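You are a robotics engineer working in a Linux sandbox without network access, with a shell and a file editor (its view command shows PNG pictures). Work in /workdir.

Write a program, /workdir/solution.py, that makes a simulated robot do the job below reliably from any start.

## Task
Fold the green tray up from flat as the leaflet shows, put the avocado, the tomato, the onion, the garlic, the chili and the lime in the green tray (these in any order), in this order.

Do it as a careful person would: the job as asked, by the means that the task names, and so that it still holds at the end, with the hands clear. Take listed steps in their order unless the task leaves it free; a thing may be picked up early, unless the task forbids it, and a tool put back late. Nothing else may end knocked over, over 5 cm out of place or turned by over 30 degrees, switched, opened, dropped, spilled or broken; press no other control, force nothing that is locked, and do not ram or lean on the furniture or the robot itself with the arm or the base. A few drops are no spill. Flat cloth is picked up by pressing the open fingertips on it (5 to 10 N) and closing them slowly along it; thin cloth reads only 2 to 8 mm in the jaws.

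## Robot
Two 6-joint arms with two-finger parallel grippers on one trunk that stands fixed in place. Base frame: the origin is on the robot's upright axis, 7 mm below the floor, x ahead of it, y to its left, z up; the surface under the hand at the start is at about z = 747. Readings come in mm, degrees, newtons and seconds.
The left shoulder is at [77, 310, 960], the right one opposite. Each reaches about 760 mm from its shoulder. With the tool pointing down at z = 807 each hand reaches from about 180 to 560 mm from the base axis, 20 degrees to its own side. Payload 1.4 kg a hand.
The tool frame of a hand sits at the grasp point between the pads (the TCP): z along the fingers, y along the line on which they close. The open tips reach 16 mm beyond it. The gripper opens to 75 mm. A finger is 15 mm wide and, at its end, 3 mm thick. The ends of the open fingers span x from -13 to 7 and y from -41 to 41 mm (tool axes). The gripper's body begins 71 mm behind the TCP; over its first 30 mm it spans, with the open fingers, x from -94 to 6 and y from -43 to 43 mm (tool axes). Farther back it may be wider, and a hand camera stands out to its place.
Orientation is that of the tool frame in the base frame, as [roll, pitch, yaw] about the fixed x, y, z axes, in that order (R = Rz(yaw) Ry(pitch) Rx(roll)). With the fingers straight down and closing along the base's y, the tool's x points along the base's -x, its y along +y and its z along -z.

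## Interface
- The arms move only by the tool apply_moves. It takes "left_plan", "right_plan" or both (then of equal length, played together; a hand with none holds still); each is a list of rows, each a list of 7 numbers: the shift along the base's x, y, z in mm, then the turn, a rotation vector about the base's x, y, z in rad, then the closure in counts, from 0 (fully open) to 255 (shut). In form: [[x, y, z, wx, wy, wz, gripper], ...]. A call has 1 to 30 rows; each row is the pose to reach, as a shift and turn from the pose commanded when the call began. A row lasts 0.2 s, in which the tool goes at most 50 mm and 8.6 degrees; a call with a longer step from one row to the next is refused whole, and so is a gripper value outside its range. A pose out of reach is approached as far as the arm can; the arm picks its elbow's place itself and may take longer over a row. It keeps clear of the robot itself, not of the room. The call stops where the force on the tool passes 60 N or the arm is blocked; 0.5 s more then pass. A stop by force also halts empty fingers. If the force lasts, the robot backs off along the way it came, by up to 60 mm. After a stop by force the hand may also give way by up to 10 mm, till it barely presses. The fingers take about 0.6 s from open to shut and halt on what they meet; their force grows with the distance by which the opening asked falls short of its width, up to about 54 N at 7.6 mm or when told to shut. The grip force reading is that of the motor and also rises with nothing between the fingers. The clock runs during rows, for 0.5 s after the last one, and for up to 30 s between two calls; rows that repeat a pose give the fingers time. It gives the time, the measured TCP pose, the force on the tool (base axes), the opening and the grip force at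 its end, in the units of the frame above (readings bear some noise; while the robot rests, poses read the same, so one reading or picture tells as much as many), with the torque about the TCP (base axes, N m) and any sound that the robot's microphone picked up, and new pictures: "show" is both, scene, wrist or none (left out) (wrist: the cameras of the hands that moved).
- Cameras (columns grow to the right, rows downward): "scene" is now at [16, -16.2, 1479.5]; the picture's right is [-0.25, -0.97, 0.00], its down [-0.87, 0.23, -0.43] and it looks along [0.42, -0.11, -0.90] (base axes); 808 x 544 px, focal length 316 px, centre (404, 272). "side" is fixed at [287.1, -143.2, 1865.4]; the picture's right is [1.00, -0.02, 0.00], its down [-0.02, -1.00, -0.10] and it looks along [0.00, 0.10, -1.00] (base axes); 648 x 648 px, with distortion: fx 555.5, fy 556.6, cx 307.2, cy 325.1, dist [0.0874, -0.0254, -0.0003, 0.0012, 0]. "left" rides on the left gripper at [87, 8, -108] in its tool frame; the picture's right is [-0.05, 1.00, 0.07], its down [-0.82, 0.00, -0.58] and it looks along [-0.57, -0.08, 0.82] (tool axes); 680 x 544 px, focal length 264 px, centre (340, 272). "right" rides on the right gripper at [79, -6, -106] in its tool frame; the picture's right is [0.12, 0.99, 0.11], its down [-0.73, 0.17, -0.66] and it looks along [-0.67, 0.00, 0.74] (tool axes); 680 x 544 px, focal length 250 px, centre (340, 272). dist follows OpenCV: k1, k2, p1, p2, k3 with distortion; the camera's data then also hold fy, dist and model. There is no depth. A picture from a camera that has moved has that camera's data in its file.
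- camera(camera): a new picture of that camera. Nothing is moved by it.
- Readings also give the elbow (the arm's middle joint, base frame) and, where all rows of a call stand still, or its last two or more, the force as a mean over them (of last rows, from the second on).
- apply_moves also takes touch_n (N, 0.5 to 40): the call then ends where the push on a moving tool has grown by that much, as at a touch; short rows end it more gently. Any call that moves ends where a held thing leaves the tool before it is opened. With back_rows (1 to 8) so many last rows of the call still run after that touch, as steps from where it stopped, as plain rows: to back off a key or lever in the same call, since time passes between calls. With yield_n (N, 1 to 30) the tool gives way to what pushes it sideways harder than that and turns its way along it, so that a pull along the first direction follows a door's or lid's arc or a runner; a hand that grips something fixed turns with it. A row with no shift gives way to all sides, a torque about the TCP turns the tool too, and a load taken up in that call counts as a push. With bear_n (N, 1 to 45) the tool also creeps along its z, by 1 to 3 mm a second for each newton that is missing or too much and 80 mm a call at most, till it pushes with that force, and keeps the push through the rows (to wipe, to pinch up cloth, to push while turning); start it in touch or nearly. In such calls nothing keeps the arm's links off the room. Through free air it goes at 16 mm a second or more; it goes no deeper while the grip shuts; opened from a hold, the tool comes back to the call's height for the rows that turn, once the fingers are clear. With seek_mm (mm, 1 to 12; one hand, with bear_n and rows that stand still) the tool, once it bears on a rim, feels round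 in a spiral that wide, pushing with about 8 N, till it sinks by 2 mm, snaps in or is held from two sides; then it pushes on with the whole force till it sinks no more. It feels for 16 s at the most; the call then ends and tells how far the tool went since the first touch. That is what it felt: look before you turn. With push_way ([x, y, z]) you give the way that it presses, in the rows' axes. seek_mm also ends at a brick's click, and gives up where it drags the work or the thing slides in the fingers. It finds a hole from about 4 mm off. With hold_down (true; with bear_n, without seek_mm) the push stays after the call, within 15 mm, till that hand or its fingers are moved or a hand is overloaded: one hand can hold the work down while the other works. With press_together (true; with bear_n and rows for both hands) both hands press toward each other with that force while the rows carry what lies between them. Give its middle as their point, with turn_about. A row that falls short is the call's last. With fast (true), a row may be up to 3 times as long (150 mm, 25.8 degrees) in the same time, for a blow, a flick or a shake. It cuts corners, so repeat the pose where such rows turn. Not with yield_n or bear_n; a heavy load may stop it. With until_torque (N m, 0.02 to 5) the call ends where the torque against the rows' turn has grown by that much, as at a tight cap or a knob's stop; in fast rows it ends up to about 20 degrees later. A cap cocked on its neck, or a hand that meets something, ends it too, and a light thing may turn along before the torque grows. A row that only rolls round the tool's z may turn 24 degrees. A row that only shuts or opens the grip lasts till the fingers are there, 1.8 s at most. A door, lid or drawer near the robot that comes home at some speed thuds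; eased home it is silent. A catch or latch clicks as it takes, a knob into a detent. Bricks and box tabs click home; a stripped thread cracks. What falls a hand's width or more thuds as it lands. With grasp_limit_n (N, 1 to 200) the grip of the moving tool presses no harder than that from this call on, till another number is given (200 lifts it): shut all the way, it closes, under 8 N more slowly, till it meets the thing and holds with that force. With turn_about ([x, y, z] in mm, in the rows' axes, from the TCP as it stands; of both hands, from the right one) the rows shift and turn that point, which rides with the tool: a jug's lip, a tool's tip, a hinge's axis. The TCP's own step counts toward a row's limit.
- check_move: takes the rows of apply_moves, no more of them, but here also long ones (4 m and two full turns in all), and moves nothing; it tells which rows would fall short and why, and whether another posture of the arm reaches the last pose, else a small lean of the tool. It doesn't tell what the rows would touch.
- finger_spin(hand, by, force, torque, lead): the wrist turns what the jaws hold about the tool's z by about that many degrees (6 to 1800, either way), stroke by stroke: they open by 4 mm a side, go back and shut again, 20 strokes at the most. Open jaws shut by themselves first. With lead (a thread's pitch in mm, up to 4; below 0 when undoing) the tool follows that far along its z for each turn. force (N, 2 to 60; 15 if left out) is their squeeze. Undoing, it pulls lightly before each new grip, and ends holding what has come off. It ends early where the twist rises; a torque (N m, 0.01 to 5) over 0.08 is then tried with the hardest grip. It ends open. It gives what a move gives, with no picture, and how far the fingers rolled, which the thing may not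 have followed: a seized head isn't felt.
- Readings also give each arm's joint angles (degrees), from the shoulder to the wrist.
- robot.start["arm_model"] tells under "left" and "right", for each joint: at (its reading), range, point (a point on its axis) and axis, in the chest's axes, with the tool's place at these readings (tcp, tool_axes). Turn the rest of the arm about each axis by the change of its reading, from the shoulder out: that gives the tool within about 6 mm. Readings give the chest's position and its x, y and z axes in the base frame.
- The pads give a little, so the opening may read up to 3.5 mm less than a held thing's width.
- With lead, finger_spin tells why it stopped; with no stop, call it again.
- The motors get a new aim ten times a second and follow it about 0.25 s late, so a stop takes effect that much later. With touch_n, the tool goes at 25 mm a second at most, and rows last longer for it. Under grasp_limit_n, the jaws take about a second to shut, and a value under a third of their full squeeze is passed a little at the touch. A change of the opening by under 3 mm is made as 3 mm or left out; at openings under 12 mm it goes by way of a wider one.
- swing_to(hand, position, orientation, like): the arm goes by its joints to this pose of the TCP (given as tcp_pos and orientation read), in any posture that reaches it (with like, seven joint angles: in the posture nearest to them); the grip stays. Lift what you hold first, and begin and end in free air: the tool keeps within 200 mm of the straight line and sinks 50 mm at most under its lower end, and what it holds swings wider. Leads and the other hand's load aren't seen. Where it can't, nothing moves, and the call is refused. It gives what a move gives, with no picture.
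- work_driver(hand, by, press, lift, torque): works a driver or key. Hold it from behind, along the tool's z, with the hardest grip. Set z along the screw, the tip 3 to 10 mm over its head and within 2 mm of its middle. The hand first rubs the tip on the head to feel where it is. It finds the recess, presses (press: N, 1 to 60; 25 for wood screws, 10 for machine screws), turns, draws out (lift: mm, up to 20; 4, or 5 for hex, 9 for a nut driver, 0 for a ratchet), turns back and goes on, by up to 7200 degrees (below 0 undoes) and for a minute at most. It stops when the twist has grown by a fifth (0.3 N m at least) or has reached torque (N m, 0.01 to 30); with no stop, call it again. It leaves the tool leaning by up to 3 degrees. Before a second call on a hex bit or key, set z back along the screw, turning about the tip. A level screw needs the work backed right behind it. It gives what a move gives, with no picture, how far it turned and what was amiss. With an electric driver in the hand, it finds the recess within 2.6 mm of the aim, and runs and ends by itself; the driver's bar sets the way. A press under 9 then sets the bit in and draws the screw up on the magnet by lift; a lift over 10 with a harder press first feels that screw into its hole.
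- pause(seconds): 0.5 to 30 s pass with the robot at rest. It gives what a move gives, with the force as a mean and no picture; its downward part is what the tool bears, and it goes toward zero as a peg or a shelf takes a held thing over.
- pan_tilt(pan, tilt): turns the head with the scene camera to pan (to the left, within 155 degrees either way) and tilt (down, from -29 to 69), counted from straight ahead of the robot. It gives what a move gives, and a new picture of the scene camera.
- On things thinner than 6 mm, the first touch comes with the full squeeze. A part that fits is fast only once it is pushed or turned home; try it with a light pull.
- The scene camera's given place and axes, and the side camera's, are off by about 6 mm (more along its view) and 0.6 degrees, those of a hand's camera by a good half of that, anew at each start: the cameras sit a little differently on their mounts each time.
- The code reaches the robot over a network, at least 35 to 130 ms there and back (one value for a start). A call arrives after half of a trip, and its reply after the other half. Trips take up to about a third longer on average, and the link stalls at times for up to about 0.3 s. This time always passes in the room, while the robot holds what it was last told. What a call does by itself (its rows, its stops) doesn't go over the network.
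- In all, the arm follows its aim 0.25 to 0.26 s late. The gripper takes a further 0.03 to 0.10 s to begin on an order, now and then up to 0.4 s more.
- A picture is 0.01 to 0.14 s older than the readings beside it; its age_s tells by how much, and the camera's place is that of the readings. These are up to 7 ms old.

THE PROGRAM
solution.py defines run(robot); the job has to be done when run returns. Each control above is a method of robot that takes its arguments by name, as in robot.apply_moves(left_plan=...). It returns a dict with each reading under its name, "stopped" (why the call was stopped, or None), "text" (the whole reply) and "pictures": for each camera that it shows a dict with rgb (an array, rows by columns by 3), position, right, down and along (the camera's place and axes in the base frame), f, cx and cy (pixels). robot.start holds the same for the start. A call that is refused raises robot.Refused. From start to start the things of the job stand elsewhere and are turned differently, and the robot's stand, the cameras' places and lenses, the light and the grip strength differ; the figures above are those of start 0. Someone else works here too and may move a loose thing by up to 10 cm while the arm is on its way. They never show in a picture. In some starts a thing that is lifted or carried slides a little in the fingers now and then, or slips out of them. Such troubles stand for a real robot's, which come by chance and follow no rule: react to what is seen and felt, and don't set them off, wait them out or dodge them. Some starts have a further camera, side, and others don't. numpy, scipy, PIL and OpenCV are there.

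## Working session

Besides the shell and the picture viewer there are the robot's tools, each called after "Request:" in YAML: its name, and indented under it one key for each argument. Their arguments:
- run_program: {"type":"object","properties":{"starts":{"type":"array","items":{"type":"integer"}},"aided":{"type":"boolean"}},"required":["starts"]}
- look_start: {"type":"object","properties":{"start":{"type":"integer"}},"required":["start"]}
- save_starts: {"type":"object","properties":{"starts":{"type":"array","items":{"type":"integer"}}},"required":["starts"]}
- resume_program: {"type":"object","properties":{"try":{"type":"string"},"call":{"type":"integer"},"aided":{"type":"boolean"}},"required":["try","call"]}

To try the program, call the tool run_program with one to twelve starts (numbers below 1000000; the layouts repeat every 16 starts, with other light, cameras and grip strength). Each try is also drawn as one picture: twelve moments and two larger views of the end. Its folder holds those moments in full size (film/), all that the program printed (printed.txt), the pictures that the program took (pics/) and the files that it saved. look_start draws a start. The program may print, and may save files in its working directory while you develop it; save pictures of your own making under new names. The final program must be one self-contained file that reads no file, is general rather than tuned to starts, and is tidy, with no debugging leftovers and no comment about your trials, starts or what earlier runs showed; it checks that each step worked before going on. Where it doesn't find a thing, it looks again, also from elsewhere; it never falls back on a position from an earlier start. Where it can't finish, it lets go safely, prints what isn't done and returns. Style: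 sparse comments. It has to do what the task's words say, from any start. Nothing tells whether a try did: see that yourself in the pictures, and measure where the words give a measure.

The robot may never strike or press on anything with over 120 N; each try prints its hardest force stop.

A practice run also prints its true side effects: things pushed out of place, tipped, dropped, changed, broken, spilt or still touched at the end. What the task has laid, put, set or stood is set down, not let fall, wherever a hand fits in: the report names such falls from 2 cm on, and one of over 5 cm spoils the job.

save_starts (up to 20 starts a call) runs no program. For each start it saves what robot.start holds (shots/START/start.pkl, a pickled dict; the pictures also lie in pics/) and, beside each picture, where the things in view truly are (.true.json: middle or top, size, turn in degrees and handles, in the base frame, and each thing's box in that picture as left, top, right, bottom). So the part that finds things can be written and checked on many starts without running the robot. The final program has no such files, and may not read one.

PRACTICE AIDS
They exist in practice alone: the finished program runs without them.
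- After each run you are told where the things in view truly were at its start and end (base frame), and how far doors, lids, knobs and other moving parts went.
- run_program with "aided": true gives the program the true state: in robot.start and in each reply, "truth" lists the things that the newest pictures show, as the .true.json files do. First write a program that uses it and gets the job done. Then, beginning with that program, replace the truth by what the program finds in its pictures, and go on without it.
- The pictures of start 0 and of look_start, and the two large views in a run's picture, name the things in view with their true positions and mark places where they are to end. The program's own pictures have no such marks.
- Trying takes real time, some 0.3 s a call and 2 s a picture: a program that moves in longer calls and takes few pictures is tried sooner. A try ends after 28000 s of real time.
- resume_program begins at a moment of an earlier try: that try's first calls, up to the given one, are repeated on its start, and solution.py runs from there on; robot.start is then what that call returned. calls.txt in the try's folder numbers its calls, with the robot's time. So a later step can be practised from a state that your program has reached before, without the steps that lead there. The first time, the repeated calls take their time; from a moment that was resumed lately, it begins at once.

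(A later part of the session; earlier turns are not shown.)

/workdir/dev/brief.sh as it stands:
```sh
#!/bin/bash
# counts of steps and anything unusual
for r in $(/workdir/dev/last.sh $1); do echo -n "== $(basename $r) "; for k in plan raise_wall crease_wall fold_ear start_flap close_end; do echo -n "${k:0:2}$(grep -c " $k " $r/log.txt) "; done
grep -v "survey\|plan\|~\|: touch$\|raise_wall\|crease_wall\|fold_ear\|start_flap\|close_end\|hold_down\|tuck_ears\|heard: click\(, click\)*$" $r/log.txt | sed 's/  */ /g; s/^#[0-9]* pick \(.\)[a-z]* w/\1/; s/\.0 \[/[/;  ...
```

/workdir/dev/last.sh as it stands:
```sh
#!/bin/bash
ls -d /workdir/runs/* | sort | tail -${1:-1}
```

Request:
run_program:
  starts: [113,114,117,118,119,120,122,123,124,125,126,140]
  aided: true

```text
start 113: the program ran to its end; ended at 907 s after 502 calls; force stops 0; side effects: none; picture: runs/114_start113/film.png
truly, at the start (base frame, mm): green tray middle [446.0, 11.0, 746.0], turned -64.0 degrees; avocado middle [643.0, 235.0, 771.0], turned -98.0 degrees; green tray inside top [450.0, 13.0, 747.0], turned -64.0 degrees; tomato middle [520.0, -429.0, 763.0], turned -92.0 degrees; onion middle [410.0, -456.0, 769.0], turned 20.0 degrees; garlic middle [759.0, -372.0, 766.0], turned -17.0 degrees; chili middle [523.0, 235.0, 755.0], turned -115.0 degrees; lime middle [500.0, 404.0, 765.0], turned -1.0 degrees; green tray left inner wall middle [350.0, 208.0, 746.0], turned to 0.0 degrees (shut 90.0, open 0.0); green tray left wall top middle [363.0, 182.0, 746.0], turned to 0.0 degrees (shut 90.0, open 0.0); green tray left back ear middle [473.0, 212.0, 746.0], turned to 0.0 degrees (shut 90.0, open 0.0); green tray left outer wall middle [376.0, 155.0, 746.0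], turned to 0.0 degrees (shut 90.0, open 0.0); green tray left front ear middle [272.0, 114.0, 746.0], turned to 0.0 degrees (shut 90.0, open 0.0); green tray right front ear middle [420.0, -190.0, 746.0], turned to 0.0 degrees (shut 90.0, open 0.0)
truly, at the end (base frame, mm): green tray middle [374.0, -17.0, 746.0], turned -88.0 degrees; avocado middle [401.0, 56.0, 774.0], turned -81.0 degrees; green tray inside top [378.0, -17.0, 747.0], turned -88.0 degrees; tomato middle [326.0, -88.0, 766.0], turned -55.0 degrees; onion middle [406.0, -105.0, 772.0], turned 136.0 degrees; garlic middle [407.0, -56.0, 772.0], turned 80.0 degrees; chili middle [331.0, 58.0, 758.0], turned 158.0 degrees; lime middle [326.0, 0.0, 768.0], turned -11.0 degrees; green tray right wall top middle [379.0, -147.0, 799.0], turned to 91.3 degrees (shut 90.0, open 0.0); green tray right front ear middle [332.0, -149.0, 771.0], turned to 89.7 degrees (shut 90.0, open 0.0); green tray right outer wall middle [380.0, -150.0, 772.0], turned to 89.5 degrees (shut 90.0, open 0.0); green tray right inner wall middle [379.0, -143.0, 772.0], turned to 87.9 degrees (shut 90.0, open 0.0); green tray left wall top middle [369.0, 113.0, 799.0], turned to 90.1 degrees (shut 90.0, open 0.0); green tray right back ear middle [427.0, -145.0, 771.0], turned to 89.7 degrees (shut 90.0, open 0.0); green tray left front ear middle [322.0, 111.0, 771.0], turned to 89.7 degrees (shut 90.0, open 0.0); green tray left outer wall middle [369.0, 117.0, 772.0], turned to 89.5 degrees (shut 90.0, open 0.0)
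truly, parts that move: green tray left inner wall turns from 90 (shut) to 0 (open) degrees: 0 at the start, 0 to 109.9 on the way, 89.1 at the end; green tray left wall top turns from 90 (shut) to 0 (open) degrees: 0 at the start, 0 to 99.1 on the way, 90.1 at the end; green tray left back ear turns from 90 (shut) to 0 (open) degrees: 0 at the start, -23.4 to 156.2 on the way, 89.7 at the end; green tray left outer wall turns from 90 (shut) to 0 (open) degrees: 0 at the start, 0 to 92.3 on the way, 89.5 at the end; green tray left front ear turns from 90 (shut) to 0 (open) degrees: 0 at the start, -5.6 to 153.6 on the way, 89.7 at the end; green tray right front ear turns from 90 (shut) to 0 (open) degrees: 0 at the start, -16.9 to 155.9 on the way, 89.7 at the end; green tray right inner wall turns from 90 (shut) to 0 (open) degrees: 0 at the start, 0 to 110.3 on the way, 87.9 at the end; green tray front wall turns from 90 (shut) to 0 (open) degrees: 0 at the start, 0 to 142.2 on the way, 89.4 at the end

start 114: the program ran to its end; ended at 859 s after 490 calls; force stops 0; side effects: none; picture: runs/114_start114/film.png
truly, at the start (base frame, mm): green tray middle [333.0, 113.0, 732.0], turned -84.0 degrees; avocado middle [451.0, 402.0, 758.0], turned -3.0 degrees; green tray inside top [337.0, 114.0, 733.0], turned -84.0 degrees; tomato middle [592.0, -202.0, 750.0], turned -70.0 degrees; onion middle [442.0, -235.0, 758.0], turned 167.0 degrees; garlic middle [426.0, -323.0, 752.0], turned -28.0 degrees; chili middle [333.0, 551.0, 741.0], turned 34.0 degrees; lime middle [361.0, 417.0, 753.0], turned -49.0 degrees; green tray left outer wall middle [316.0, 273.0, 732.0], turned to 0.0 degrees (shut 90.0, open 0.0); green tray left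 wall top middle [313.0, 302.0, 732.0], turned to 0.0 degrees (shut 90.0, open 0.0); green tray left inner wall middle [310.0, 331.0, 732.0], turned to 0.0 degrees (shut 90.0, open 0.0); green tray left back ear middle [427.0, 293.0, 732.0], turned to 0.0 degrees (shut 90.0, open 0.0); green tray left front ear middle [204.0, 270.0, 732.0], turned to 0.0 degrees (shut 90.0, open 0.0); green tray back wall middle [446.0, 125.0, 732.0], turned to 0.0 degrees (shut 90.0, open 0.0); green tray front wall middle [221.0, 101.0, 732.0], turned to 0.0 degrees (shut 90.0, open 0.0); green tray right outer wall middle [350.0, -46.0, 732.0], turned to 0.0 degrees (shut 90.0, open 0.0)
truly, at the end (base frame, mm): green tray middle [389.0, 67.0, 732.0], turned -87.0 degrees; avocado middle [354.0, 134.0, 761.0], turned 4.0 degrees; green tray inside top [393.0, 68.0, 733.0], turned -87.0 degrees; tomato middle [358.0, 61.0, 753.0], turned -40.0 degrees; onion middle [347.0, -2.0, 761.0], turned 161.0 degrees; garlic middle [421.0, -18.0, 755.0], turned 68.0 degrees; chili middle [426.0, 141.0, 744.0], turned -84.0 degrees; lime middle [426.0, 72.0, 756.0], turned -7.0 degrees; green tray left wall top middle [383.0, 198.0, 785.0], turned to 90.9 degrees (shut 90.0, open 0.0); green tray left front ear middle [335.0, 195.0, 758.0], turned to 89.7 degrees (shut 90.0, open 0.0); green tray left outer wall middle [382.0, 201.0, 758.0], turned to 89.5 degrees (shut 90.0, open 0.0); green tray left inner wall middle [383.0, 194.0, 759.0], turned to 88.3 degrees (shut 90.0, open 0.0); green tray left back ear middle [430.0, 200.0, 758.0], turned to 89.7 degrees (shut 90.0, open 0.0)
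truly, parts that move: green tray left outer wall turns from 90 (shut) to 0 (open) degrees: 0 at the start, 0 to 93.7 on the way, 89.5 at the end; green tray left wall top turns from 90 (shut) to 0 (open) degrees: 0 at the start, 0 to 98.6 on the way, 90.9 at the end; green tray left inner wall turns from 90 (shut) to 0 (open) degrees: 0 at the start, 0 to 109.9 on the way, 88.3 at the end; green tray left back ear turns from 90 (shut) to 0 (open) degrees: 0 at the start, -24.1 to 157.7 on the way, 89.7 at the end; green tray left front ear turns from 90 (shut) to 0 (open) degrees: 0 at the start, -15 to 154.3 on the way, 89.7 at the end; green tray back wall turns from 90 (shut) to 0 (open) degrees: 0 at the start, 0 to 144.9 on the way, 89.4 at the end; green tray front wall turns from 90 (shut) to 0 (open) degrees: 0 at the start, 0 to 141.9 on the way, 89.3 at the end; green tray right outer wall turns from 90 (shut) to 0 (open) degrees: 0 at the start, 0 to 90.5 on the way, 89.5 at the end

start 117: the program ran to its end; ended at 1000 s after 535 calls; force stops 0; side effects: none; picture: runs/114_start117/film.png
truly, at the start (base frame, mm): green tray middle [444.0, 46.0, 738.0], turned 75.0 degrees; avocado middle [274.0, 443.0, 765.0], turned 55.0 degrees; green tray inside top [440.0, 47.0, 740.0], turned 75.0 degrees; tomato middle [691.0, -187.0, 757.0], turned -44.0 degrees; onion middle [778.0, -309.0, 765.0], turned 145.0 degrees; garlic middle [543.0, -275.0, 759.0], turned -124.0 degrees; chili middle [344.0, 343.0, 748.0], turned -121.0 degrees; lime middle [560.0, 506.0, 758.0], turned 15.0 degrees; green tray right back ear middle [379.0, 238.0, 738.0], turned to 0.0 degrees (shut 90.0, open 0.0); green tray back wall middle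 [334.0, 74.0, 738.0], turned to 0.0 degrees (shut 90.0, open 0.0); green tray right outer wall middle [484.0, 201.0, 738.0], turned to 0.0 degrees (shut 90.0, open 0.0); green tray right wall top middle [492.0, 229.0, 738.0], turned to 0.0 degrees (shut 90.0, open 0.0); green tray right inner wall middle [499.0, 258.0, 738.0], turned to 0.0 degrees (shut 90.0, open 0.0); green tray left inner wall middle [389.0, -166.0, 738.0], turned to 0.0 degrees (shut 90.0, open 0.0); green tray right front ear middle [595.0, 181.0, 738.0], turned to 0.0 degrees (shut 90.0, open 0.0); green tray left wall top middle [396.0, -138.0, 738.0], turned to 0.0 degrees (shut 90.0, open 0.0)
truly, at the end (base frame, mm): green tray middle [385.0, 42.0, 738.0], turned 90.0 degrees; avocado middle [361.0, 116.0, 768.0], turned 2.0 degrees; green tray inside top [381.0, 42.0, 740.0], turned 90.0 degrees; tomato middle [405.0, -29.0, 760.0], turned -25.0 degrees; onion middle [426.0, 136.0, 770.0], turned 115.0 degrees; garlic middle [356.0, -47.0, 762.0], turned -38.0 degrees; chili middle [345.0, 39.0, 751.0], turned 151.0 degrees; lime middle [422.0, 70.0, 761.0], turned -97.0 degrees; green tray right wall top middle [385.0, 173.0, 792.0], turned to 89.2 degrees (shut 90.0, open 0.0); green tray right back ear middle [337.0, 172.0, 764.0], turned to 89.7 degrees (shut 90.0, open 0.0); green tray right outer wall middle [385.0, 176.0, 765.0], turned to 89.5 degrees (shut 90.0, open 0.0); green tray right inner wall middle [385.0, 169.0, 765.0], turned to 90.1 degrees (shut 90.0, open 0.0); green tray right front ear middle [432.0, 173.0, 764.0], turned to 89.7 degrees (shut 90.0, open 0.0); green tray left wall top middle [385.0, -88.0, 791.0], turned to 94.7 degrees (shut 90.0, open 0.0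); green tray left back ear middle [338.0, -88.0, 764.0], turned to 89.7 degrees (shut 90.0, open 0.0); green tray left outer wall middle [385.0, -91.0, 765.0], turned to 89.5 degrees (shut 90.0, open 0.0)
truly, parts that move: green tray right back ear turns from 90 (shut) to 0 (open) degrees: 0 at the start, -14.1 to 155.5 on the way, 89.7 at the end; green tray back wall turns from 90 (shut) to 0 (open) degrees: 0 at the start, 0 to 141.4 on the way, 89.4 at the end; green tray right outer wall turns from 90 (shut) to 0 (open) degrees: 0 at the start, 0 to 92.7 on the way, 89.5 at the end; green tray right wall top turns from 90 (shut) to 0 (open) degrees: 0 at the start, 0 to 98.5 on the way, 89.2 at the end; green tray right inner wall turns from 90 (shut) to 0 (open) degrees: 0 at the start, 0 to 109.8 on the way, 90.1 at the end; green tray left inner wall turns from 90 (shut) to 0 (open) degrees: 0 at the start, 0 to 109.7 on the way, 84.5 at the end; green tray right front ear turns from 90 (shut) to 0 (open) degrees: 0 at the start, -20.1 to 155.2 on the way, 89.7 at the end; green tray left wall top turns from 90 (shut) to 0 (open) degrees: 0 at the start, 0 to 99 on the way, 94.7 at the end

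start 118: the program ran to its end; ended at 1000 s after 563 calls; force stops 0; side effects: none; picture: runs/114_start118/film.png
truly, at the start (base frame, mm): green tray middle [393.0, -8.0, 735.0], turned -68.0 degrees; avocado middle [553.0, 333.0, 761.0], turned -124.0 degrees; green tray inside top [397.0, -6.0, 737.0], turned -68.0 degrees; tomato middle [610.0, -233.0, 754.0], turned -93.0 degrees; onion middle [467.0, -336.0, 760.0], turned 80.0 degrees; garlic middle [562.0, -420.0, 755.0], turned -166.0 degrees; chili middle [215.0, 333.0, 744.0], turned -28.0 degrees; lime middle [367.0, 326.0, 756.0], turned 6.0 degrees; green tray left wall top middle [322.0, 168.0, 735.0], turned to 0.0 degrees (shut 90.0, open 0.0); green tray left outer wall middle [333.0, 140.0, 735.0], turned to 0.0 degrees (shut 90.0, open 0.0); green tray left inner wall middle [311.0, 195.0, 735.0], turned to 0.0 degrees (shut 90.0, open 0.0); green tray left front ear middle [226.0, 107.0, 735.0], turned to 0.0 degrees (shut 90.0, open 0.0); green tray left back ear middle [433.0, 191.0, 735.0], turned to 0.0 degrees (shut 90.0, open 0.0); green tray front wall middle [288.0, -50.0, 735.0], turned to 0.0 degrees (shut 90.0, open 0.0); green tray back wall middle [498.0, 35.0, 735.0], turned to 0.0 degrees (shut 90.0, open 0.0); green tray right front ear middle [353.0, -207.0, 735.0], turned to 0.0 degrees (shut 90.0, open 0.0)
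truly, at the end (base frame, mm): green tray middle [392.0, 7.0, 735.0], turned -91.0 degrees; avocado middle [412.0, 77.0, 764.0], turned 179.0 degrees; green tray inside top [396.0, 7.0, 737.0], turned -91.0 degrees; tomato middle [425.0, -79.0, 757.0], turned 12.0 degrees; onion middle [360.0, -81.0, 763.0], turned 174.0 degrees; garlic middle [359.0, -18.0, 758.0], turned 2.0 degrees; chili middle [423.0, 24.0, 748.0], turned -3.0 degrees; lime middle [346.0, 51.0, 759.0], turned 0.0 degrees; green tray left wall top middle [394.0, 138.0, 788.0], turned to 89.1 degrees (shut 90.0, open 0.0); green tray left front ear middle [347.0, 138.0, 761.0], turned to 89.7 degrees (shut 90.0, open 0.0); green tray right wall top middle [389.0, -123.0, 788.0], turned to 89.0 degrees (shut 90.0, open 0.0); green tray left outer wall middle [394.0, 141.0, 762.0], turned to 89.5 degrees (shut 90.0, open 0.0); green tray right front ear middle [342.0, -122.0, 761.0], turned to 89.7 degrees (shut 90.0, open 0.0); green tray left inner wall middle [394.0, 134.0, 762.0], turned to 90.1 degrees (shut 90.0, open 0.0); green tray right outer wall middle [389.0, -126.0, 762.0], turned to 89.5 degrees (shut 90.0, open 0.0); green tray right inner wall middle [389.0, -119.0, 762.0], turned to 90.3 degrees (shut 90.0, open 0.0)
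truly, parts that move: green tray left wall top turns from 90 (shut) to 0 (open) degrees: 0 at the start, 0 to 98.7 on the way, 89.1 at the end; green tray left outer wall turns from 90 (shut) to 0 (open) degrees: 0 at the start, 0 to 91.3 on the way, 89.5 at the end; green tray left inner wall turns from 90 (shut) to 0 (open) degrees: 0 at the start, 0 to 109.8 on the way, 90.1 at the end; green tray left front ear turns from 90 (shut) to 0 (open) degrees: 0 at the start, -10.4 to 153.4 on the way, 89.7 at the end; green tray left back ear turns from 90 (shut) to 0 (open) degrees: 0 at the start, -26.1 to 155.8 on the way, 89.7 at the end; green tray front wall turns from 90 (shut) to 0 (open) degrees: 0 at the start, 0 to 139.7 on the way, 89.4 at the end; green tray back wall turns from 90 (shut) to 0 (open) degrees: 0 at the start, 0 to 145.6 on the way, 89.4 at the end; green tray right front ear turns from 90 (shut) to 0 (open) degrees: 0 at the start, -1 to 153.1 on the way, 89.7 at the end

start 119: the program ran to its end; ended at 989 s after 521 calls; force stops 0; side effects: none; picture: runs/114_start119/film.png
truly, at the start (base frame, mm): green tray middle [497.0, -57.0, 742.0], turned -93.0 degrees; avocado middle [633.0, 425.0, 768.0], turned -23.0 degrees; green tray inside top [501.0, -58.0, 743.0], turned -93.0 degrees; tomato middle [533.0, -403.0, 761.0], turned -107.0 degrees; onion middle [358.0, -442.0, 767.0], turned -68.0 degrees; garlic middle [367.0, -357.0, 762.0], turned -166.0 degrees; chili middle [453.0, 284.0, 751.0], turned 117.0 degrees; lime middle [572.0, 285.0, 763.0], turned 24.0 degrees; green tray right front ear middle [376.0, -220.0, 742.0], turned to 0.0 degrees (shut 90.0, open 0.0); green tray front wall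 middle [384.0, -51.0, 742.0], turned to 0.0 degrees (shut 90.0, open 0.0); green tray right outer wall middle [488.0, -217.0, 742.0], turned to 0.0 degrees (shut 90.0, open 0.0); green tray right wall top middle [486.0, -247.0, 742.0], turned to 0.0 degrees (shut 90.0, open 0.0); green tray right inner wall middle [484.0, -276.0, 742.0], turned to 0.0 degrees (shut 90.0, open 0.0); green tray left front ear middle [395.0, 118.0, 742.0], turned to 0.0 degrees (shut 90.0, open 0.0); green tray right back ear middle [599.0, -233.0, 742.0], turned to 0.0 degrees (shut 90.0, open 0.0); green tray back wall middle [610.0, -64.0, 742.0], turned to 0.0 degrees (shut 90.0, open 0.0)
truly, at the end (base frame, mm): green tray middle [388.0, -45.0, 742.0], turned -91.0 degrees; avocado middle [408.0, 17.0, 771.0], turned -116.0 degrees; green tray inside top [392.0, -45.0, 743.0], turned -91.0 degrees; tomato middle [355.0, -127.0, 764.0], turned 6.0 degrees; onion middle [422.0, -113.0, 770.0], turned -35.0 degrees; garlic middle [417.0, -45.0, 765.0], turned -67.0 degrees; chili middle [346.0, 33.0, 754.0], turned 116.0 degrees; lime middle [333.0, -41.0, 766.0], turned 4.0 degrees; green tray right wall top middle [386.0, -175.0, 795.0], turned to 90.7 degrees (shut 90.0, open 0.0); green tray right front ear middle [338.0, -174.0, 767.0], turned to 89.7 degrees (shut 90.0, open 0.0); green tray right outer wall middle [386.0, -178.0, 768.0], turned to 89.5 degrees (shut 90.0, open 0.0); green tray right inner wall middle [386.0, -171.0, 768.0], turned to 88.5 degrees (shut 90.0, open 0.0); green tray right back ear middle [433.0, -175.0, 767.0], turned to 89.7 degrees (shut 90.0, open 0.0); green tray left wall top middle [391.0, 86.0, 795.0], turned to 89.7 degrees (shut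 90.0, open 0.0); green tray left front ear middle [343.0, 86.0, 767.0], turned to 89.7 degrees (shut 90.0, open 0.0); green tray left outer wall middle [391.0, 89.0, 768.0], turned to 89.5 degrees (shut 90.0, open 0.0)
truly, parts that move: green tray right front ear turns from 90 (shut) to 0 (open) degrees: 0 at the start, -13.9 to 155.1 on the way, 89.7 at the end; green tray front wall turns from 90 (shut) to 0 (open) degrees: 0 at the start, 0 to 141.3 on the way, 89.4 at the end; green tray right outer wall turns from 90 (shut) to 0 (open) degrees: 0 at the start, 0 to 90.5 on the way, 89.5 at the end; green tray right wall top turns from 90 (shut) to 0 (open) degrees: 0 at the start, 0 to 99.5 on the way, 90.7 at the end; green tray right inner wall turns from 90 (shut) to 0 (open) degrees: 0 at the start, 0 to 109.2 on the way, 88.5 at the end; green tray left front ear turns from 90 (shut) to 0 (open) degrees: 0 at the start, -13.9 to 153.6 on the way, 89.7 at the end; green tray right back ear turns from 90 (shut) to 0 (open) degrees: 0 at the start, -21.9 to 157.5 on the way, 89.7 at the end; green tray back wall turns from 90 (shut) to 0 (open) degrees: 0 at the start, 0 to 144.1 on the way, 89.4 at the end

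start 120: the program ran to its end; ended at 946 s after 536 calls; force stops 0; side effects: none; picture: runs/114_start120/film.png
truly, at the start (base frame, mm): green tray middle [345.0, 58.0, 749.0], turned -78.0 degrees; avocado middle [688.0, 188.0, 776.0], turned 128.0 degrees; green tray inside top [349.0, 59.0, 751.0], turned -78.0 degrees; tomato middle [532.0, -367.0, 770.0], turned -120.0 degrees; onion middle [513.0, -198.0, 773.0], turned 95.0 degrees; garlic middle [257.0, -401.0, 769.0], turned 173.0 degrees; chili middle [561.0, 274.0, 759.0], turned -8.0 degrees; lime middle [413.0, 361.0, 769.0], turned 1.0 degrees; green tray right inner wall middle [389.0, -156.0, 749.0], turned to 0.0 degrees (shut 90.0, open 0.0); green tray right wall top middle [383.0, -128.0, 749.0], turned to 0.0 degrees (shut 90.0, open 0.0); green tray right outer wall middle [377.0, -98.0, 749.0], turned to 0.0 degrees (shut 90.0, open 0.0); green tray right front ear middle [269.0, -130.0, 749.0], turned to 0.0 degrees (shut 90.0, open 0.0); green tray right back ear middle [488.0, -85.0, 749.0], turned to 0.0 degrees (shut 90.0, open 0.0); green tray left inner wall middle [301.0, 273.0, 749.0], turned to 0.0 degrees (shut 90.0, open 0.0); green tray left wall top middle [307.0, 244.0, 749.0], turned to 0.0 degrees (shut 90.0, open 0.0); green tray front wall middle [234.0, 36.0, 749.0], turned to 0.0 degrees (shut 90.0, open 0.0)
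truly, at the end (base frame, mm): green tray middle [366.0, 54.0, 749.0], turned -88.0 degrees; avocado middle [368.0, 79.0, 779.0], turned 178.0 degrees; green tray inside top [370.0, 54.0, 751.0], turned -88.0 degrees; tomato middle [343.0, -29.0, 773.0], turned -11.0 degrees; onion middle [320.0, 39.0, 776.0], turned 115.0 degrees; garlic middle [410.0, -10.0, 772.0], turned -160.0 degrees; chili middle [404.0, 140.0, 762.0], turned 2.0 degrees; lime middle [318.0, 130.0, 772.0], turned -7.0 degrees; green tray left wall top middle [362.0, 184.0, 802.0], turned to 89.2 degrees (shut 90.0, open 0.0); green tray left front ear middle [314.0, 182.0, 775.0], turned to 89.7 degrees (shut 90.0, open 0.0); green tray left outer wall middle [362.0, 188.0, 776.0], turned to 89.5 degrees (shut 90.0, open 0.0); green tray left inner wall middle [362.0, 180.0, 776.0], turned to 90.1 degrees (shut 90.0, open 0.0); green tray left back ear middle [409.0, 186.0, 775.0], turned to 89.7 degrees (shut 90.0, open 0.0); green tray right wall top middle [371.0, -76.0, 802.0], turned to 94.7 degrees (shut 90.0, open 0.0); green tray right front ear middle [323.0, -78.0, 775.0], turned to 89.7 degrees (shut 90.0, open 0.0); green tray right outer wall middle [371.0, -79.0, 776.0], turned to 89.5 degrees (shut 90.0, open 0.0)
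truly, parts that move: green tray right inner wall turns from 90 (shut) to 0 (open) degrees: 0 at the start, 0 to 110.3 on the way, 84.5 at the end; green tray right wall top turns from 90 (shut) to 0 (open) degrees: 0 at the start, 0 to 98.4 on the way, 94.7 at the end; green tray right outer wall turns from 90 (shut) to 0 (open) degrees: 0 at the start, 0 to 90.5 on the way, 89.5 at the end; green tray right front ear turns from 90 (shut) to 0 (open) degrees: 0 at the start, -19.7 to 154.4 on the way, 89.7 at the end; green tray right back ear turns from 90 (shut) to 0 (open) degrees: 0 at the start, -12 to 156.8 on the way, 89.7 at the end; green tray left inner wall turns from 90 (shut) to 0 (open) degrees: 0 at the start, 0 to 109.3 on the way, 90.1 at the end; green tray left wall top turns from 90 (shut) to 0 (open) degrees: 0 at the start, 0 to 98 on the way, 89.2 at the end; green tray front wall turns from 90 (shut) to 0 (open) degrees: 0 at the start, 0 to 143.2 on the way, 89.3 at the end

start 122: the program ran to its end; ended at 980 s after 532 calls; force stops 0; side effects: none; picture: runs/114_start122/film.png
truly, at the start (base frame, mm): green tray middle [402.0, 30.0, 750.0], turned 86.0 degrees; avocado middle [606.0, 376.0, 776.0], turned -167.0 degrees; green tray inside top [398.0, 30.0, 751.0], turned 86.0 degrees; tomato middle [584.0, -265.0, 771.0], turned -143.0 degrees; onion middle [479.0, -236.0, 776.0], turned -64.0 degrees; garlic middle [785.0, -288.0, 770.0], turned -114.0 degrees; chili middle [340.0, 423.0, 759.0], turned 67.0 degrees; lime middle [604.0, 471.0, 769.0], turned 18.0 degrees; green tray left inner wall middle [387.0, -189.0, 750.0], turned to 0.0 degrees (shut 90.0, open 0.0); green tray left wall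 top middle [389.0, -160.0, 750.0], turned to 0.0 degrees (shut 90.0, open 0.0); green tray left back ear middle [279.0, -132.0, 750.0], turned to 0.0 degrees (shut 90.0, open 0.0); green tray right back ear middle [302.0, 206.0, 750.0], turned to 0.0 degrees (shut 90.0, open 0.0); green tray right inner wall middle [417.0, 248.0, 750.0], turned to 0.0 degrees (shut 90.0, open 0.0); green tray left outer wall middle [391.0, -130.0, 750.0], turned to 0.0 degrees (shut 90.0, open 0.0); green tray right wall top middle [415.0, 219.0, 750.0], turned to 0.0 degrees (shut 90.0, open 0.0); green tray right outer wall middle [413.0, 189.0, 750.0], turned to 0.0 degrees (shut 90.0, open 0.0)
truly, at the end (base frame, mm): green tray middle [376.0, 51.0, 750.0], turned 93.0 degrees; avocado middle [323.0, 113.0, 779.0], turned 126.0 degrees; green tray inside top [373.0, 50.0, 751.0], turned 93.0 degrees; tomato middle [417.0, -12.0, 774.0], turned -144.0 degrees; onion middle [345.0, -23.0, 779.0], turned -70.0 degrees; garlic middle [340.0, 26.0, 773.0], turned -25.0 degrees; chili middle [406.0, 137.0, 762.0], turned 8.0 degrees; lime middle [411.0, 95.0, 772.0], turned -118.0 degrees; green tray right wall top middle [369.0, 181.0, 803.0], turned to 90.9 degrees (shut 90.0, open 0.0); green tray right back ear middle [321.0, 178.0, 776.0], turned to 89.7 degrees (shut 90.0, open 0.0); green tray right outer wall middle [369.0, 184.0, 777.0], turned to 89.5 degrees (shut 90.0, open 0.0); green tray right inner wall middle [369.0, 177.0, 777.0], turned to 88.4 degrees (shut 90.0, open 0.0); green tray right front ear middle [416.0, 183.0, 776.0], turned to 89.7 degrees (shut 90.0, open 0.0); green tray left wall top middle [384.0, -79.0, 803.0], turned to 89.9 degrees (shut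 90.0, open 0.0); green tray left back ear middle [337.0, -82.0, 776.0], turned to 89.7 degrees (shut 90.0, open 0.0); green tray left outer wall middle [384.0, -83.0, 777.0], turned to 89.5 degrees (shut 90.0, open 0.0)
truly, parts that move: green tray left inner wall turns from 90 (shut) to 0 (open) degrees: 0 at the start, 0 to 109.8 on the way, 89.4 at the end; green tray left wall top turns from 90 (shut) to 0 (open) degrees: 0 at the start, 0 to 98.4 on the way, 89.9 at the end; green tray left back ear turns from 90 (shut) to 0 (open) degrees: 0 at the start, -14.5 to 152.5 on the way, 89.7 at the end; green tray right back ear turns from 90 (shut) to 0 (open) degrees: 0 at the start, -14.5 to 154.2 on the way, 89.7 at the end; green tray right inner wall turns from 90 (shut) to 0 (open) degrees: 0 at the start, 0 to 109.5 on the way, 88.4 at the end; green tray left outer wall turns from 90 (shut) to 0 (open) degrees: 0 at the start, 0 to 90.5 on the way, 89.5 at the end; green tray right wall top turns from 90 (shut) to 0 (open) degrees: 0 at the start, 0 to 98.2 on the way, 90.9 at the end; green tray right outer wall turns from 90 (shut) to 0 (open) degrees: 0 at the start, 0 to 94.5 on the way, 89.5 at the end

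start 123: the program ran to its end; ended at 1056 s after 560 calls; force stops 0; side effects: none; picture: runs/114_start123/film.png
truly, at the start (base frame, mm): green tray middle [491.0, -193.0, 741.0], turned -112.0 degrees; avocado middle [617.0, 340.0, 766.0], turned -32.0 degrees; green tray inside top [495.0, -195.0, 743.0], turned -112.0 degrees; tomato middle [658.0, -465.0, 759.0], turned -143.0 degrees; onion middle [430.0, -574.0, 765.0], turned -21.0 degrees; garlic middle [320.0, -458.0, 761.0], turned -77.0 degrees; chili middle [595.0, 117.0, 750.0], turned -97.0 degrees; lime middle [513.0, 175.0, 763.0], turned -7.0 degrees; green tray right front ear middle [323.0, -307.0, 741.0], turned to 0.0 degrees (shut 90.0, open 0.0); green tray right inner wall middle [407.0, -396.0, 741.0], turned to 0.0 degrees (shut 90.0, open 0.0); green tray right wall top middle [419.0, -369.0, 741.0], turned to 0.0 degrees (shut 90.0, open 0.0); green tray right outer wall middle [430.0, -341.0, 741.0], turned to 0.0 degrees (shut 90.0, open 0.0); green tray right back ear middle [530.0, -392.0, 741.0], turned to 0.0 degrees (shut 90.0, open 0.0); green tray front wall middle [386.0, -150.0, 741.0], turned to 0.0 degrees (shut 90.0, open 0.0); green tray back wall middle [595.0, -236.0, 741.0], turned to 0.0 degrees (shut 90.0, open 0.0); green tray left outer wall middle [552.0, -45.0, 741.0], turned to 0.0 degrees (shut 90.0, open 0.0)
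truly, at the end (base frame, mm): green tray middle [397.0, -108.0, 741.0], turned -86.0 degrees; avocado middle [420.0, -33.0, 769.0], turned -112.0 degrees; green tray inside top [401.0, -108.0, 743.0], turned -86.0 degrees; tomato middle [430.0, -116.0, 762.0], turned 1.0 degrees; onion middle [441.0, -174.0, 768.0], turned 19.0 degrees; garlic middle [372.0, -200.0, 764.0], turned 47.0 degrees; chili middle [356.0, -108.0, 753.0], turned -171.0 degrees; lime middle [347.0, -44.0, 766.0], turned 2.0 degrees; green tray right wall top middle [405.0, -238.0, 794.0], turned to 89.8 degrees (shut 90.0, open 0.0); green tray right front ear middle [358.0, -241.0, 767.0], turned to 89.7 degrees (shut 90.0, open 0.0); green tray right outer wall middle [405.0, -242.0, 768.0], turned to 89.5 degrees (shut 90.0, open 0.0); green tray right inner wall middle [405.0, -235.0, 768.0], turned to 89.4 degrees (shut 90.0, open 0.0); green tray right back ear middle [452.0, -235.0, 767.0], turned to 89.7 degrees (shut 90.0, open 0.0); green tray front wall middle [310.0, -114.0, 768.0], turned to 89.3 degrees (shut 90.0, open 0.0)
truly, parts that move: green tray right front ear turns from 90 (shut) to 0 (open) degrees: 0 at the start, -14.7 to 155.9 on the way, 89.7 at the end; green tray right inner wall turns from 90 (shut) to 0 (open) degrees: 0 at the start, 0 to 109.6 on the way, 89.4 at the end; green tray right wall top turns from 90 (shut) to 0 (open) degrees: 0 at the start, 0 to 99.8 on the way, 89.8 at the end; green tray right outer wall turns from 90 (shut) to 0 (open) degrees: 0 at the start, 0 to 90.5 on the way, 89.5 at the end; green tray right back ear turns from 90 (shut) to 0 (open) degrees: 0 at the start, -18.9 to 156.5 on the way, 89.7 at the end; green tray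 front wall turns from 90 (shut) to 0 (open) degrees: 0 at the start, 0 to 141.7 on the way, 89.3 at the end; green tray back wall turns from 90 (shut) to 0 (open) degrees: 0 at the start, 0 to 143 on the way, 89.3 at the end; green tray left outer wall turns from 90 (shut) to 0 (open) degrees: 0 at the start, 0 to 95.6 on the way, 89.5 at the end

start 124: the program ran to its end; ended at 1066 s after 536 calls; force stops 0; side effects: none; picture: runs/114_start124/film.png
truly, at the start (base frame, mm): green tray middle [407.0, -23.0, 739.0], turned -117.0 degrees; avocado middle [616.0, 276.0, 762.0], turned 5.0 degrees; green tray inside top [410.0, -25.0, 740.0], turned -117.0 degrees; tomato middle [511.0, -301.0, 759.0], turned -95.0 degrees; onion middle [229.0, -385.0, 764.0], turned -151.0 degrees; garlic middle [401.0, -374.0, 759.0], turned -16.0 degrees; chili middle [698.0, 406.0, 747.0], turned -62.0 degrees; lime middle [447.0, 395.0, 759.0], turned -55.0 degrees; green tray right outer wall middle [334.0, -166.0, 739.0], turned to 0.0 degrees (shut 90.0, open 0.0); green tray right wall top middle [320.0, -192.0, 739.0], turned to 0.0 degrees (shut 90.0, open 0.0); green tray right front ear middle [230.0, -123.0, 739.0], turned to 0.0 degrees (shut 90.0, open 0.0); green tray right inner wall middle [307.0, -218.0, 739.0], turned to 0.0 degrees (shut 90.0, open 0.0); green tray front wall middle [306.0, 28.0, 739.0], turned to 0.0 degrees (shut 90.0, open 0.0); green tray right back ear middle [429.0, -225.0, 739.0], turned to 0.0 degrees (shut 90.0, open 0.0); green tray back wall middle [507.0, -75.0, 739.0], turned to 0.0 degrees (shut 90.0, open 0.0); green tray left outer wall middle [480.0, 119.0, 739.0], turned to 0.0 degrees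 (shut 90.0, open 0.0)
truly, at the end (base frame, mm): green tray middle [394.0, -37.0, 739.0], turned -89.0 degrees; avocado middle [365.0, 30.0, 765.0], turned -91.0 degrees; green tray inside top [398.0, -37.0, 740.0], turned -89.0 degrees; tomato middle [362.0, -119.0, 762.0], turned 16.0 degrees; onion middle [353.0, -41.0, 767.0], turned -42.0 degrees; garlic middle [433.0, -104.0, 762.0], turned -3.0 degrees; chili middle [417.0, -24.0, 750.0], turned 11.0 degrees; lime middle [433.0, 34.0, 762.0], turned -15.0 degrees; green tray right wall top middle [395.0, -167.0, 792.0], turned to 89.5 degrees (shut 90.0, open 0.0); green tray right front ear middle [348.0, -167.0, 764.0], turned to 89.7 degrees (shut 90.0, open 0.0); green tray right outer wall middle [395.0, -170.0, 765.0], turned to 89.5 degrees (shut 90.0, open 0.0); green tray right inner wall middle [395.0, -163.0, 766.0], turned to 89.8 degrees (shut 90.0, open 0.0); green tray right back ear middle [443.0, -166.0, 764.0], turned to 89.7 degrees (shut 90.0, open 0.0); green tray left wall top middle [393.0, 94.0, 792.0], turned to 94.7 degrees (shut 90.0, open 0.0); green tray left front ear middle [345.0, 93.0, 764.0], turned to 89.7 degrees (shut 90.0, open 0.0); green tray left outer wall middle [393.0, 97.0, 765.0], turned to 89.5 degrees (shut 90.0, open 0.0)
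truly, parts that move: green tray right outer wall turns from 90 (shut) to 0 (open) degrees: 0 at the start, 0 to 90.5 on the way, 89.5 at the end; green tray right wall top turns from 90 (shut) to 0 (open) degrees: 0 at the start, 0 to 98.4 on the way, 89.5 at the end; green tray right front ear turns from 90 (shut) to 0 (open) degrees: 0 at the start, -11.5 to 153.6 on the way, 89.7 at the end; green tray right inner wall turns from 90 (shut) to 0 (open) degrees: 0 at the start, 0 to 110.8 on the way, 89.8 at the end; green tray front wall turns from 90 (shut) to 0 (open) degrees: 0 at the start, 0 to 140.2 on the way, 89.4 at the end; green tray right back ear turns from 90 (shut) to 0 (open) degrees: 0 at the start, -21.6 to 157.5 on the way, 89.7 at the end; green tray back wall turns from 90 (shut) to 0 (open) degrees: 0 at the start, 0 to 144 on the way, 89.4 at the end; green tray left outer wall turns from 90 (shut) to 0 (open) degrees: 0 at the start, 0 to 91.9 on the way, 89.5 at the end

start 125: the program ran to its end; ended at 883 s after 492 calls; force stops 0; side effects: none; picture: runs/114_start125/film.png
truly, at the start (base frame, mm): green tray middle [356.0, -64.0, 733.0], turned -75.0 degrees; avocado middle [565.0, 387.0, 757.0], turned -79.0 degrees; green tray inside top [360.0, -63.0, 735.0], turned -75.0 degrees; tomato middle [612.0, -229.0, 752.0], turned -96.0 degrees; onion middle [676.0, -391.0, 757.0], turned -106.0 degrees; garlic middle [535.0, -364.0, 753.0], turned -22.0 degrees; chili middle [292.0, 532.0, 741.0], turned 180.0 degrees; lime middle [435.0, 381.0, 755.0], turned -15.0 degrees; green tray right inner wall middle [413.0, -276.0, 733.0], turned to 0.0 degrees (shut 90.0, open 0.0); green tray right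 front ear middle [292.0, -257.0, 733.0], turned to 0.0 degrees (shut 90.0, open 0.0); green tray right wall top middle [405.0, -248.0, 733.0], turned to 0.0 degrees (shut 90.0, open 0.0); green tray right outer wall middle [397.0, -219.0, 733.0], turned to 0.0 degrees (shut 90.0, open 0.0); green tray right back ear middle [508.0, -199.0, 733.0], turned to 0.0 degrees (shut 90.0, open 0.0); green tray left inner wall middle [299.0, 148.0, 733.0], turned to 0.0 degrees (shut 90.0, open 0.0)
truly, at the end (base frame, mm): green tray middle [383.0, -85.0, 733.0], turned -81.0 degrees; avocado middle [398.0, -17.0, 760.0], turned -160.0 degrees; green tray inside top [387.0, -85.0, 735.0], turned -81.0 degrees; tomato middle [424.0, -169.0, 755.0], turned 17.0 degrees; onion middle [424.0, -115.0, 760.0], turned 38.0 degrees; garlic middle [361.0, -179.0, 756.0], turned 135.0 degrees; chili middle [328.0, -13.0, 744.0], turned 95.0 degrees; lime middle [336.0, -89.0, 758.0], turned 2.0 degrees; green tray right front ear middle [356.0, -221.0, 759.0], turned to 89.7 degrees (shut 90.0, open 0.0); green tray right wall top middle [403.0, -214.0, 786.0], turned to 91.0 degrees (shut 90.0, open 0.0); green tray right outer wall middle [404.0, -217.0, 760.0], turned to 89.5 degrees (shut 90.0, open 0.0); green tray right inner wall middle [403.0, -210.0, 760.0], turned to 88.3 degrees (shut 90.0, open 0.0); green tray right back ear middle [450.0, -207.0, 759.0], turned to 89.7 degrees (shut 90.0, open 0.0); green tray front wall middle [298.0, -99.0, 760.0], turned to 89.4 degrees (shut 90.0, open 0.0)
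truly, parts that move: green tray right inner wall turns from 90 (shut) to 0 (open) degrees: 0 at the start, 0 to 108.4 on the way, 88.3 at the end; green tray right front ear turns from 90 (shut) to 0 (open) degrees: 0 at the start, -13.1 to 155.6 on the way, 89.7 at the end; green tray right wall top turns from 90 (shut) to 0 (open) degrees: 0 at the start, 0 to 98.9 on the way, 91 at the end; green tray right outer wall turns from 90 (shut) to 0 (open) degrees: 0 at the start, 0 to 90.5 on the way, 89.5 at the end; green tray right back ear turns from 90 (shut) to 0 (open) degrees: 0 at the start, -27.9 to 159.8 on the way, 89.7 at the end; green tray left inner wall turns from 90 (shut) to 0 (open) degrees: 0 at the start, 0 to 111.2 on the way, 90 at the end; green tray left wall top turns from 90 (shut) to 0 (open) degrees: 0 at the start, 0 to 98.6 on the way, 89.3 at the end; green tray left back ear turns from 90 (shut) to 0 (open) degrees: 0 at the start, -12.8 to 157.1 on the way, 89.7 at the end

start 126: the program ran to its end; ended at 877 s after 490 calls; force stops 0; side effects: none; picture: runs/114_start126/film.png
truly, at the start (base frame, mm): green tray middle [386.0, 158.0, 740.0], turned -77.0 degrees; avocado middle [454.0, 430.0, 767.0], turned -67.0 degrees; green tray inside top [390.0, 159.0, 742.0], turned -77.0 degrees; tomato middle [542.0, -159.0, 759.0], turned -47.0 degrees; onion middle [663.0, -125.0, 767.0], turned -133.0 degrees; garlic middle [289.0, -248.0, 760.0], turned -166.0 degrees; chili middle [280.0, 477.0, 749.0], turned 175.0 degrees; lime middle [375.0, 521.0, 761.0], turned 5.0 degrees; green tray left wall top middle [342.0, 343.0, 740.0], turned to 0.0 degrees (shut 90.0, open 0.0); green tray left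 inner wall middle [335.0, 371.0, 740.0], turned to 0.0 degrees (shut 90.0, open 0.0); green tray left outer wall middle [349.0, 314.0, 740.0], turned to 0.0 degrees (shut 90.0, open 0.0); green tray left front ear middle [238.0, 297.0, 740.0], turned to 0.0 degrees (shut 90.0, open 0.0); green tray left back ear middle [456.0, 349.0, 740.0], turned to 0.0 degrees (shut 90.0, open 0.0); green tray front wall middle [276.0, 132.0, 740.0], turned to 0.0 degrees (shut 90.0, open 0.0); green tray back wall middle [496.0, 184.0, 740.0], turned to 0.0 degrees (shut 90.0, open 0.0); leaflet middle [658.0, 164.0, 871.0], turned -73.0 degrees
truly, at the end (base frame, mm): green tray middle [385.0, 86.0, 740.0], turned -84.0 degrees; avocado middle [403.0, 156.0, 770.0], turned -170.0 degrees; green tray inside top [389.0, 86.0, 742.0], turned -84.0 degrees; tomato middle [360.0, 0.0, 762.0], turned 43.0 degrees; onion middle [345.0, 58.0, 770.0], turned -113.0 degrees; garlic middle [424.0, 22.0, 763.0], turned -171.0 degrees; chili middle [336.0, 133.0, 752.0], turned 121.0 degrees; lime middle [414.0, 92.0, 764.0], turned -124.0 degrees; green tray left wall top middle [372.0, 216.0, 793.0], turned to 89.4 degrees (shut 90.0, open 0.0); green tray left front ear middle [325.0, 211.0, 766.0], turned to 89.7 degrees (shut 90.0, open 0.0); green tray left outer wall middle [372.0, 219.0, 767.0], turned to 89.5 degrees (shut 90.0, open 0.0); green tray left inner wall middle [373.0, 212.0, 767.0], turned to 89.9 degrees (shut 90.0, open 0.0); green tray left back ear middle [419.0, 220.0, 766.0], turned to 89.7 degrees (shut 90.0, open 0.0); green tray front wall middle [298.0, 77.0, 767.0], turned to 89.2 degrees (shut 90.0, open 0.0)
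truly, parts that move: green tray left wall top turns from 90 (shut) to 0 (open) degrees: 0 at the start, 0 to 98.2 on the way, 89.4 at the end; green tray left inner wall turns from 90 (shut) to 0 (open) degrees: 0 at the start, 0 to 109.9 on the way, 89.9 at the end; green tray left outer wall turns from 90 (shut) to 0 (open) degrees: 0 at the start, 0 to 93.9 on the way, 89.5 at the end; green tray left front ear turns from 90 (shut) to 0 (open) degrees: 0 at the start, -14.7 to 154.7 on the way, 89.7 at the end; green tray left back ear turns from 90 (shut) to 0 (open) degrees: 0 at the start, -23.7 to 157.1 on the way, 89.7 at the end; green tray front wall turns from 90 (shut) to 0 (open) degrees: 0 at the start, 0 to 141.7 on the way, 89.2 at the end; green tray back wall turns from 90 (shut) to 0 (open) degrees: 0 at the start, 0 to 144.7 on the way, 89.3 at the end; green tray right outer wall turns from 90 (shut) to 0 (open) degrees: 0 at the start, 0 to 90.4 on the way, 89.5 at the end

start 140: the program ran to its end; ended at 1015 s after 507 calls; force stops 0; side effects: none; picture: runs/114_start140/film.png
truly, at the start (base frame, mm): green tray middle [407.0, -23.0, 739.0], turned -117.0 degrees; avocado middle [616.0, 276.0, 762.0], turned 5.0 degrees; green tray inside top [410.0, -25.0, 740.0], turned -117.0 degrees; tomato middle [511.0, -301.0, 759.0], turned -95.0 degrees; onion middle [229.0, -385.0, 764.0], turned -151.0 degrees; garlic middle [401.0, -374.0, 759.0], turned -16.0 degrees; chili middle [698.0, 407.0, 747.0], turned -62.0 degrees; lime middle [447.0, 395.0, 759.0], turned -55.0 degrees; green tray right outer wall middle [334.0, -165.0, 739.0], turned to 0.0 degrees (shut 90.0, open 0.0); green tray right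 wall top middle [320.0, -192.0, 739.0], turned to 0.0 degrees (shut 90.0, open 0.0); green tray right inner wall middle [307.0, -218.0, 739.0], turned to 0.0 degrees (shut 90.0, open 0.0); green tray right front ear middle [230.0, -123.0, 739.0], turned to 0.0 degrees (shut 90.0, open 0.0); green tray right back ear middle [429.0, -224.0, 739.0], turned to 0.0 degrees (shut 90.0, open 0.0); green tray front wall middle [306.0, 29.0, 739.0], turned to 0.0 degrees (shut 90.0, open 0.0); green tray back wall middle [507.0, -74.0, 739.0], turned to 0.0 degrees (shut 90.0, open 0.0); green tray left front ear middle [384.0, 179.0, 739.0], turned to 0.0 degrees (shut 90.0, open 0.0)
truly, at the end (base frame, mm): green tray middle [383.0, -21.0, 739.0], turned -91.0 degrees; avocado middle [348.0, 56.0, 765.0], turned -63.0 degrees; green tray inside top [387.0, -22.0, 740.0], turned -91.0 degrees; tomato middle [351.0, -105.0, 762.0], turned 15.0 degrees; onion middle [352.0, -24.0, 767.0], turned 175.0 degrees; garlic middle [423.0, -91.0, 762.0], turned -6.0 degrees; chili middle [406.0, 6.0, 750.0], turned 3.0 degrees; lime middle [410.0, 62.0, 762.0], turned -138.0 degrees; green tray right wall top middle [381.0, -152.0, 792.0], turned to 89.5 degrees (shut 90.0, open 0.0); green tray right front ear middle [333.0, -151.0, 764.0], turned to 89.7 degrees (shut 90.0, open 0.0); green tray right outer wall middle [381.0, -155.0, 765.0], turned to 89.5 degrees (shut 90.0, open 0.0); green tray right inner wall middle [381.0, -148.0, 766.0], turned to 89.7 degrees (shut 90.0, open 0.0); green tray right back ear middle [428.0, -152.0, 764.0], turned to 89.7 degrees (shut 90.0, open 0.0); green tray left wall top middle [385.0, 109.0, 792.0], turned to 90.8 degrees (shut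 90.0, open 0.0); green tray left front ear middle [338.0, 110.0, 764.0], turned to 89.7 degrees (shut 90.0, open 0.0); green tray left outer wall middle [385.0, 112.0, 765.0], turned to 89.5 degrees (shut 90.0, open 0.0)
truly, parts that move: green tray right outer wall turns from 90 (shut) to 0 (open) degrees: 0 at the start, 0 to 90.5 on the way, 89.5 at the end; green tray right wall top turns from 90 (shut) to 0 (open) degrees: 0 at the start, 0 to 98.6 on the way, 89.5 at the end; green tray right inner wall turns from 90 (shut) to 0 (open) degrees: 0 at the start, 0 to 109 on the way, 89.7 at the end; green tray right front ear turns from 90 (shut) to 0 (open) degrees: 0 at the start, -11.4 to 153.8 on the way, 89.7 at the end; green tray right back ear turns from 90 (shut) to 0 (open) degrees: 0 at the start, -20.6 to 156.8 on the way, 89.7 at the end; green tray front wall turns from 90 (shut) to 0 (open) degrees: 0 at the start, 0 to 140.1 on the way, 89.4 at the end; green tray back wall turns from 90 (shut) to 0 (open) degrees: 0 at the start, 0 to 143.6 on the way, 89.4 at the end; green tray left front ear turns from 90 (shut) to 0 (open) degrees: 0 at the start, -0.8 to 152.9 on the way, 89.7 at the end
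```

```bash
cd /workdir; dev/brief.sh 12 16
```

```text
== 114_start113 pl4 ra2 cr2 fo4 st2 cl6 c25.3 27[0,0,6];a52.2 57[-6,0,4];t48.0 55[-5,0,-4];l42.0 44[-8,0,-4];o47.7 49[-6,0,-5];g46.6 48[4,0,11];SAY The tray is folded and packed.;
== 114_start114 pl4 ra2 cr2 fo4 st2 cl6 a55.2 59[-6,0,-6];c22.9 27[-15,0,7];o52.4 54[-7,0,-5];l44.3 46[-6,0,-5];g49.0 48[-7,0,0];t52.1 56[-3,0,-2];SAY The tray is folded and packed.;
== 114_start117 pl4 ra2 cr2 fo4 st2 cl6  #305 stopped in row 2 (right hand): the held thing left the tool;a55.9 59[-6,0,-3]; #375 stopped in row 7 (left hand): the held thing left the tool;c0.0 27[3,0,9];SAY Looking again: the chili slipped out of the fingers.;g46.6 48[-6,0,-2];l40.3 43[-5,0,-2];c25.5 27[2,0,7];t54.0 58[-1,0,-1];o53.3 55[-1,0,-2];SAY The tray is folded and packed.;
== 114_start118 pl5 ra2 cr2 fo4 st2 cl6 a54.6 57[-6,0,-5];l42.5 45[-6,0,-4];o48.4 51[-6,0,-4];c19.2 27[-21,0,1]; #475 stopped in row 7 (left hand): the held thing left the tool;SAY Looking again: the chili slipped out of the fingers.;t46.8 50[-4,0,2];g46.5 48[-4,0,0];c17.4 27[-16,0,9];SAY The tray is folded and packed.;
== 114_start119 pl5 ra3 cr2 fo4 st2 cl6 c27.0 28[3,0,5];a56.1 59[-7,0,-3];t52.2 56[-3,0,-2];o51.0 53[-6,0,-4];l43.8 46[-4,0,-2];g47.1 48[-7,0,-1];SAY The tray is folded and packed.;
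== 114_start120 pl5 ra3 cr2 fo4 st2 cl6  #297 stopped in row 2 (left hand): the held thing left the tool; #341 stopped in row 2 (right hand): the held thing left the tool;c23.5 28[-13,0,11];t51.7 55[-6,0,-1];l40.1 43[-6,0,-3];a56.1 60[0,0,1];g46.9 48[-6,0,1];o46.6 49[-5,0,-2];SAY The tray is folded and packed.;
== 114_start122 pl5 ra3 cr2 fo4 st2 cl6  #298 stopped in row 2 (left hand): the held thing left the tool;c23.9 27[-15,0,10];a55.4 58[-6,0,-2];o51.7 53[-5,0,-3];t51.2 55[-6,0,-4];l40.7 43[-6,0,-3];g46.1 48[2,0,9];SAY The tray is folded and packed.;
== 114_start123 pl6 ra3 cr2 fo4 st2 cl6  #11 left hand OOR: row 4 (row 4: the arm can't take that pose from this posture; short by 15.0 mm and 7.0 degrees); #320 stopped in row 2 (left hand): the held thing left the tool;a54.1 56[-4,0,0];l46.5 49[-5,0,-4];g47.9 48[-5,0,0];o47.1 49[-6,0,-2];c25.1 27[-1,0,12];t51.9 55[-4,0,2];SAY The tray is folded and packed.;
== 114_start124 pl5 ra2 cr2 fo4 st2 cl6  #289 stopped in row 5 (left hand): the held thing left the tool;a47.6 52[-8,0,-2];t47.6 52[-7,0,-4];l43.3 45[-5,0,-3];g46.8 48[-6,0,-2];o49.9 52[-7,0,-3];#490 SWEEP chili 72 cost21 {'name': 'chili', 'centre': [698.0, 406.0, 747.0], 'size': [78.0, 25.0, 19.0], 'yaw': -62.0, 'tilt': 0,;#501 SWEEP chili 39 cost20 {'name': 'chili', 'centre': [691.0, 377.0, 747.0], 'size': [78.0, 25.0, 19.0], 'yaw': -31.0, 'tilt': 0,;c22.6 25[-1,0,15];SAY The tray is folded and packed.;
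== 114_start125 pl4 ra2 cr2 fo4 st2 cl6 a48.6 53[-6,0,-4];c23.8 25[3,0,8];l45.1 47[-6,0,-4];g45.8 48[-8,0,-1];t51.4 56[-7,0,0];o48.3 49[-3,0,0];SAY The tray is folded and packed.;
== 114_start126 pl4 ra2 cr2 fo4 st2 cl6 a56.4 60[-6,0,-5];c24.6 26[2,0,7];l42.8 46[-7,0,-5];t49.2 52[-6,0,-3];g46.2 48[-6,0,-2];o54.6 55[-5,0,-3];SAY The tray is folded and packed.;
== 114_start140 pl4 ra2 cr2 fo4 st2 cl6 a47.5 52[-6,0,-1];t47.8 52[-6,0,-4];l44.2 45[-6,0,-4];g46.6 48[-7,0,1];o50.8 52[-6,0,-4];#471 SWEEP chili 75 cost20 {'name': 'chili', 'centre': [698.0, 407.0, 747.0], 'size': [78.0, 25.0, 19.0], 'yaw': -62.0, 'tilt': 0,;c23.6 25[-1,0,15];SAY The tray is folded and packed.;
```

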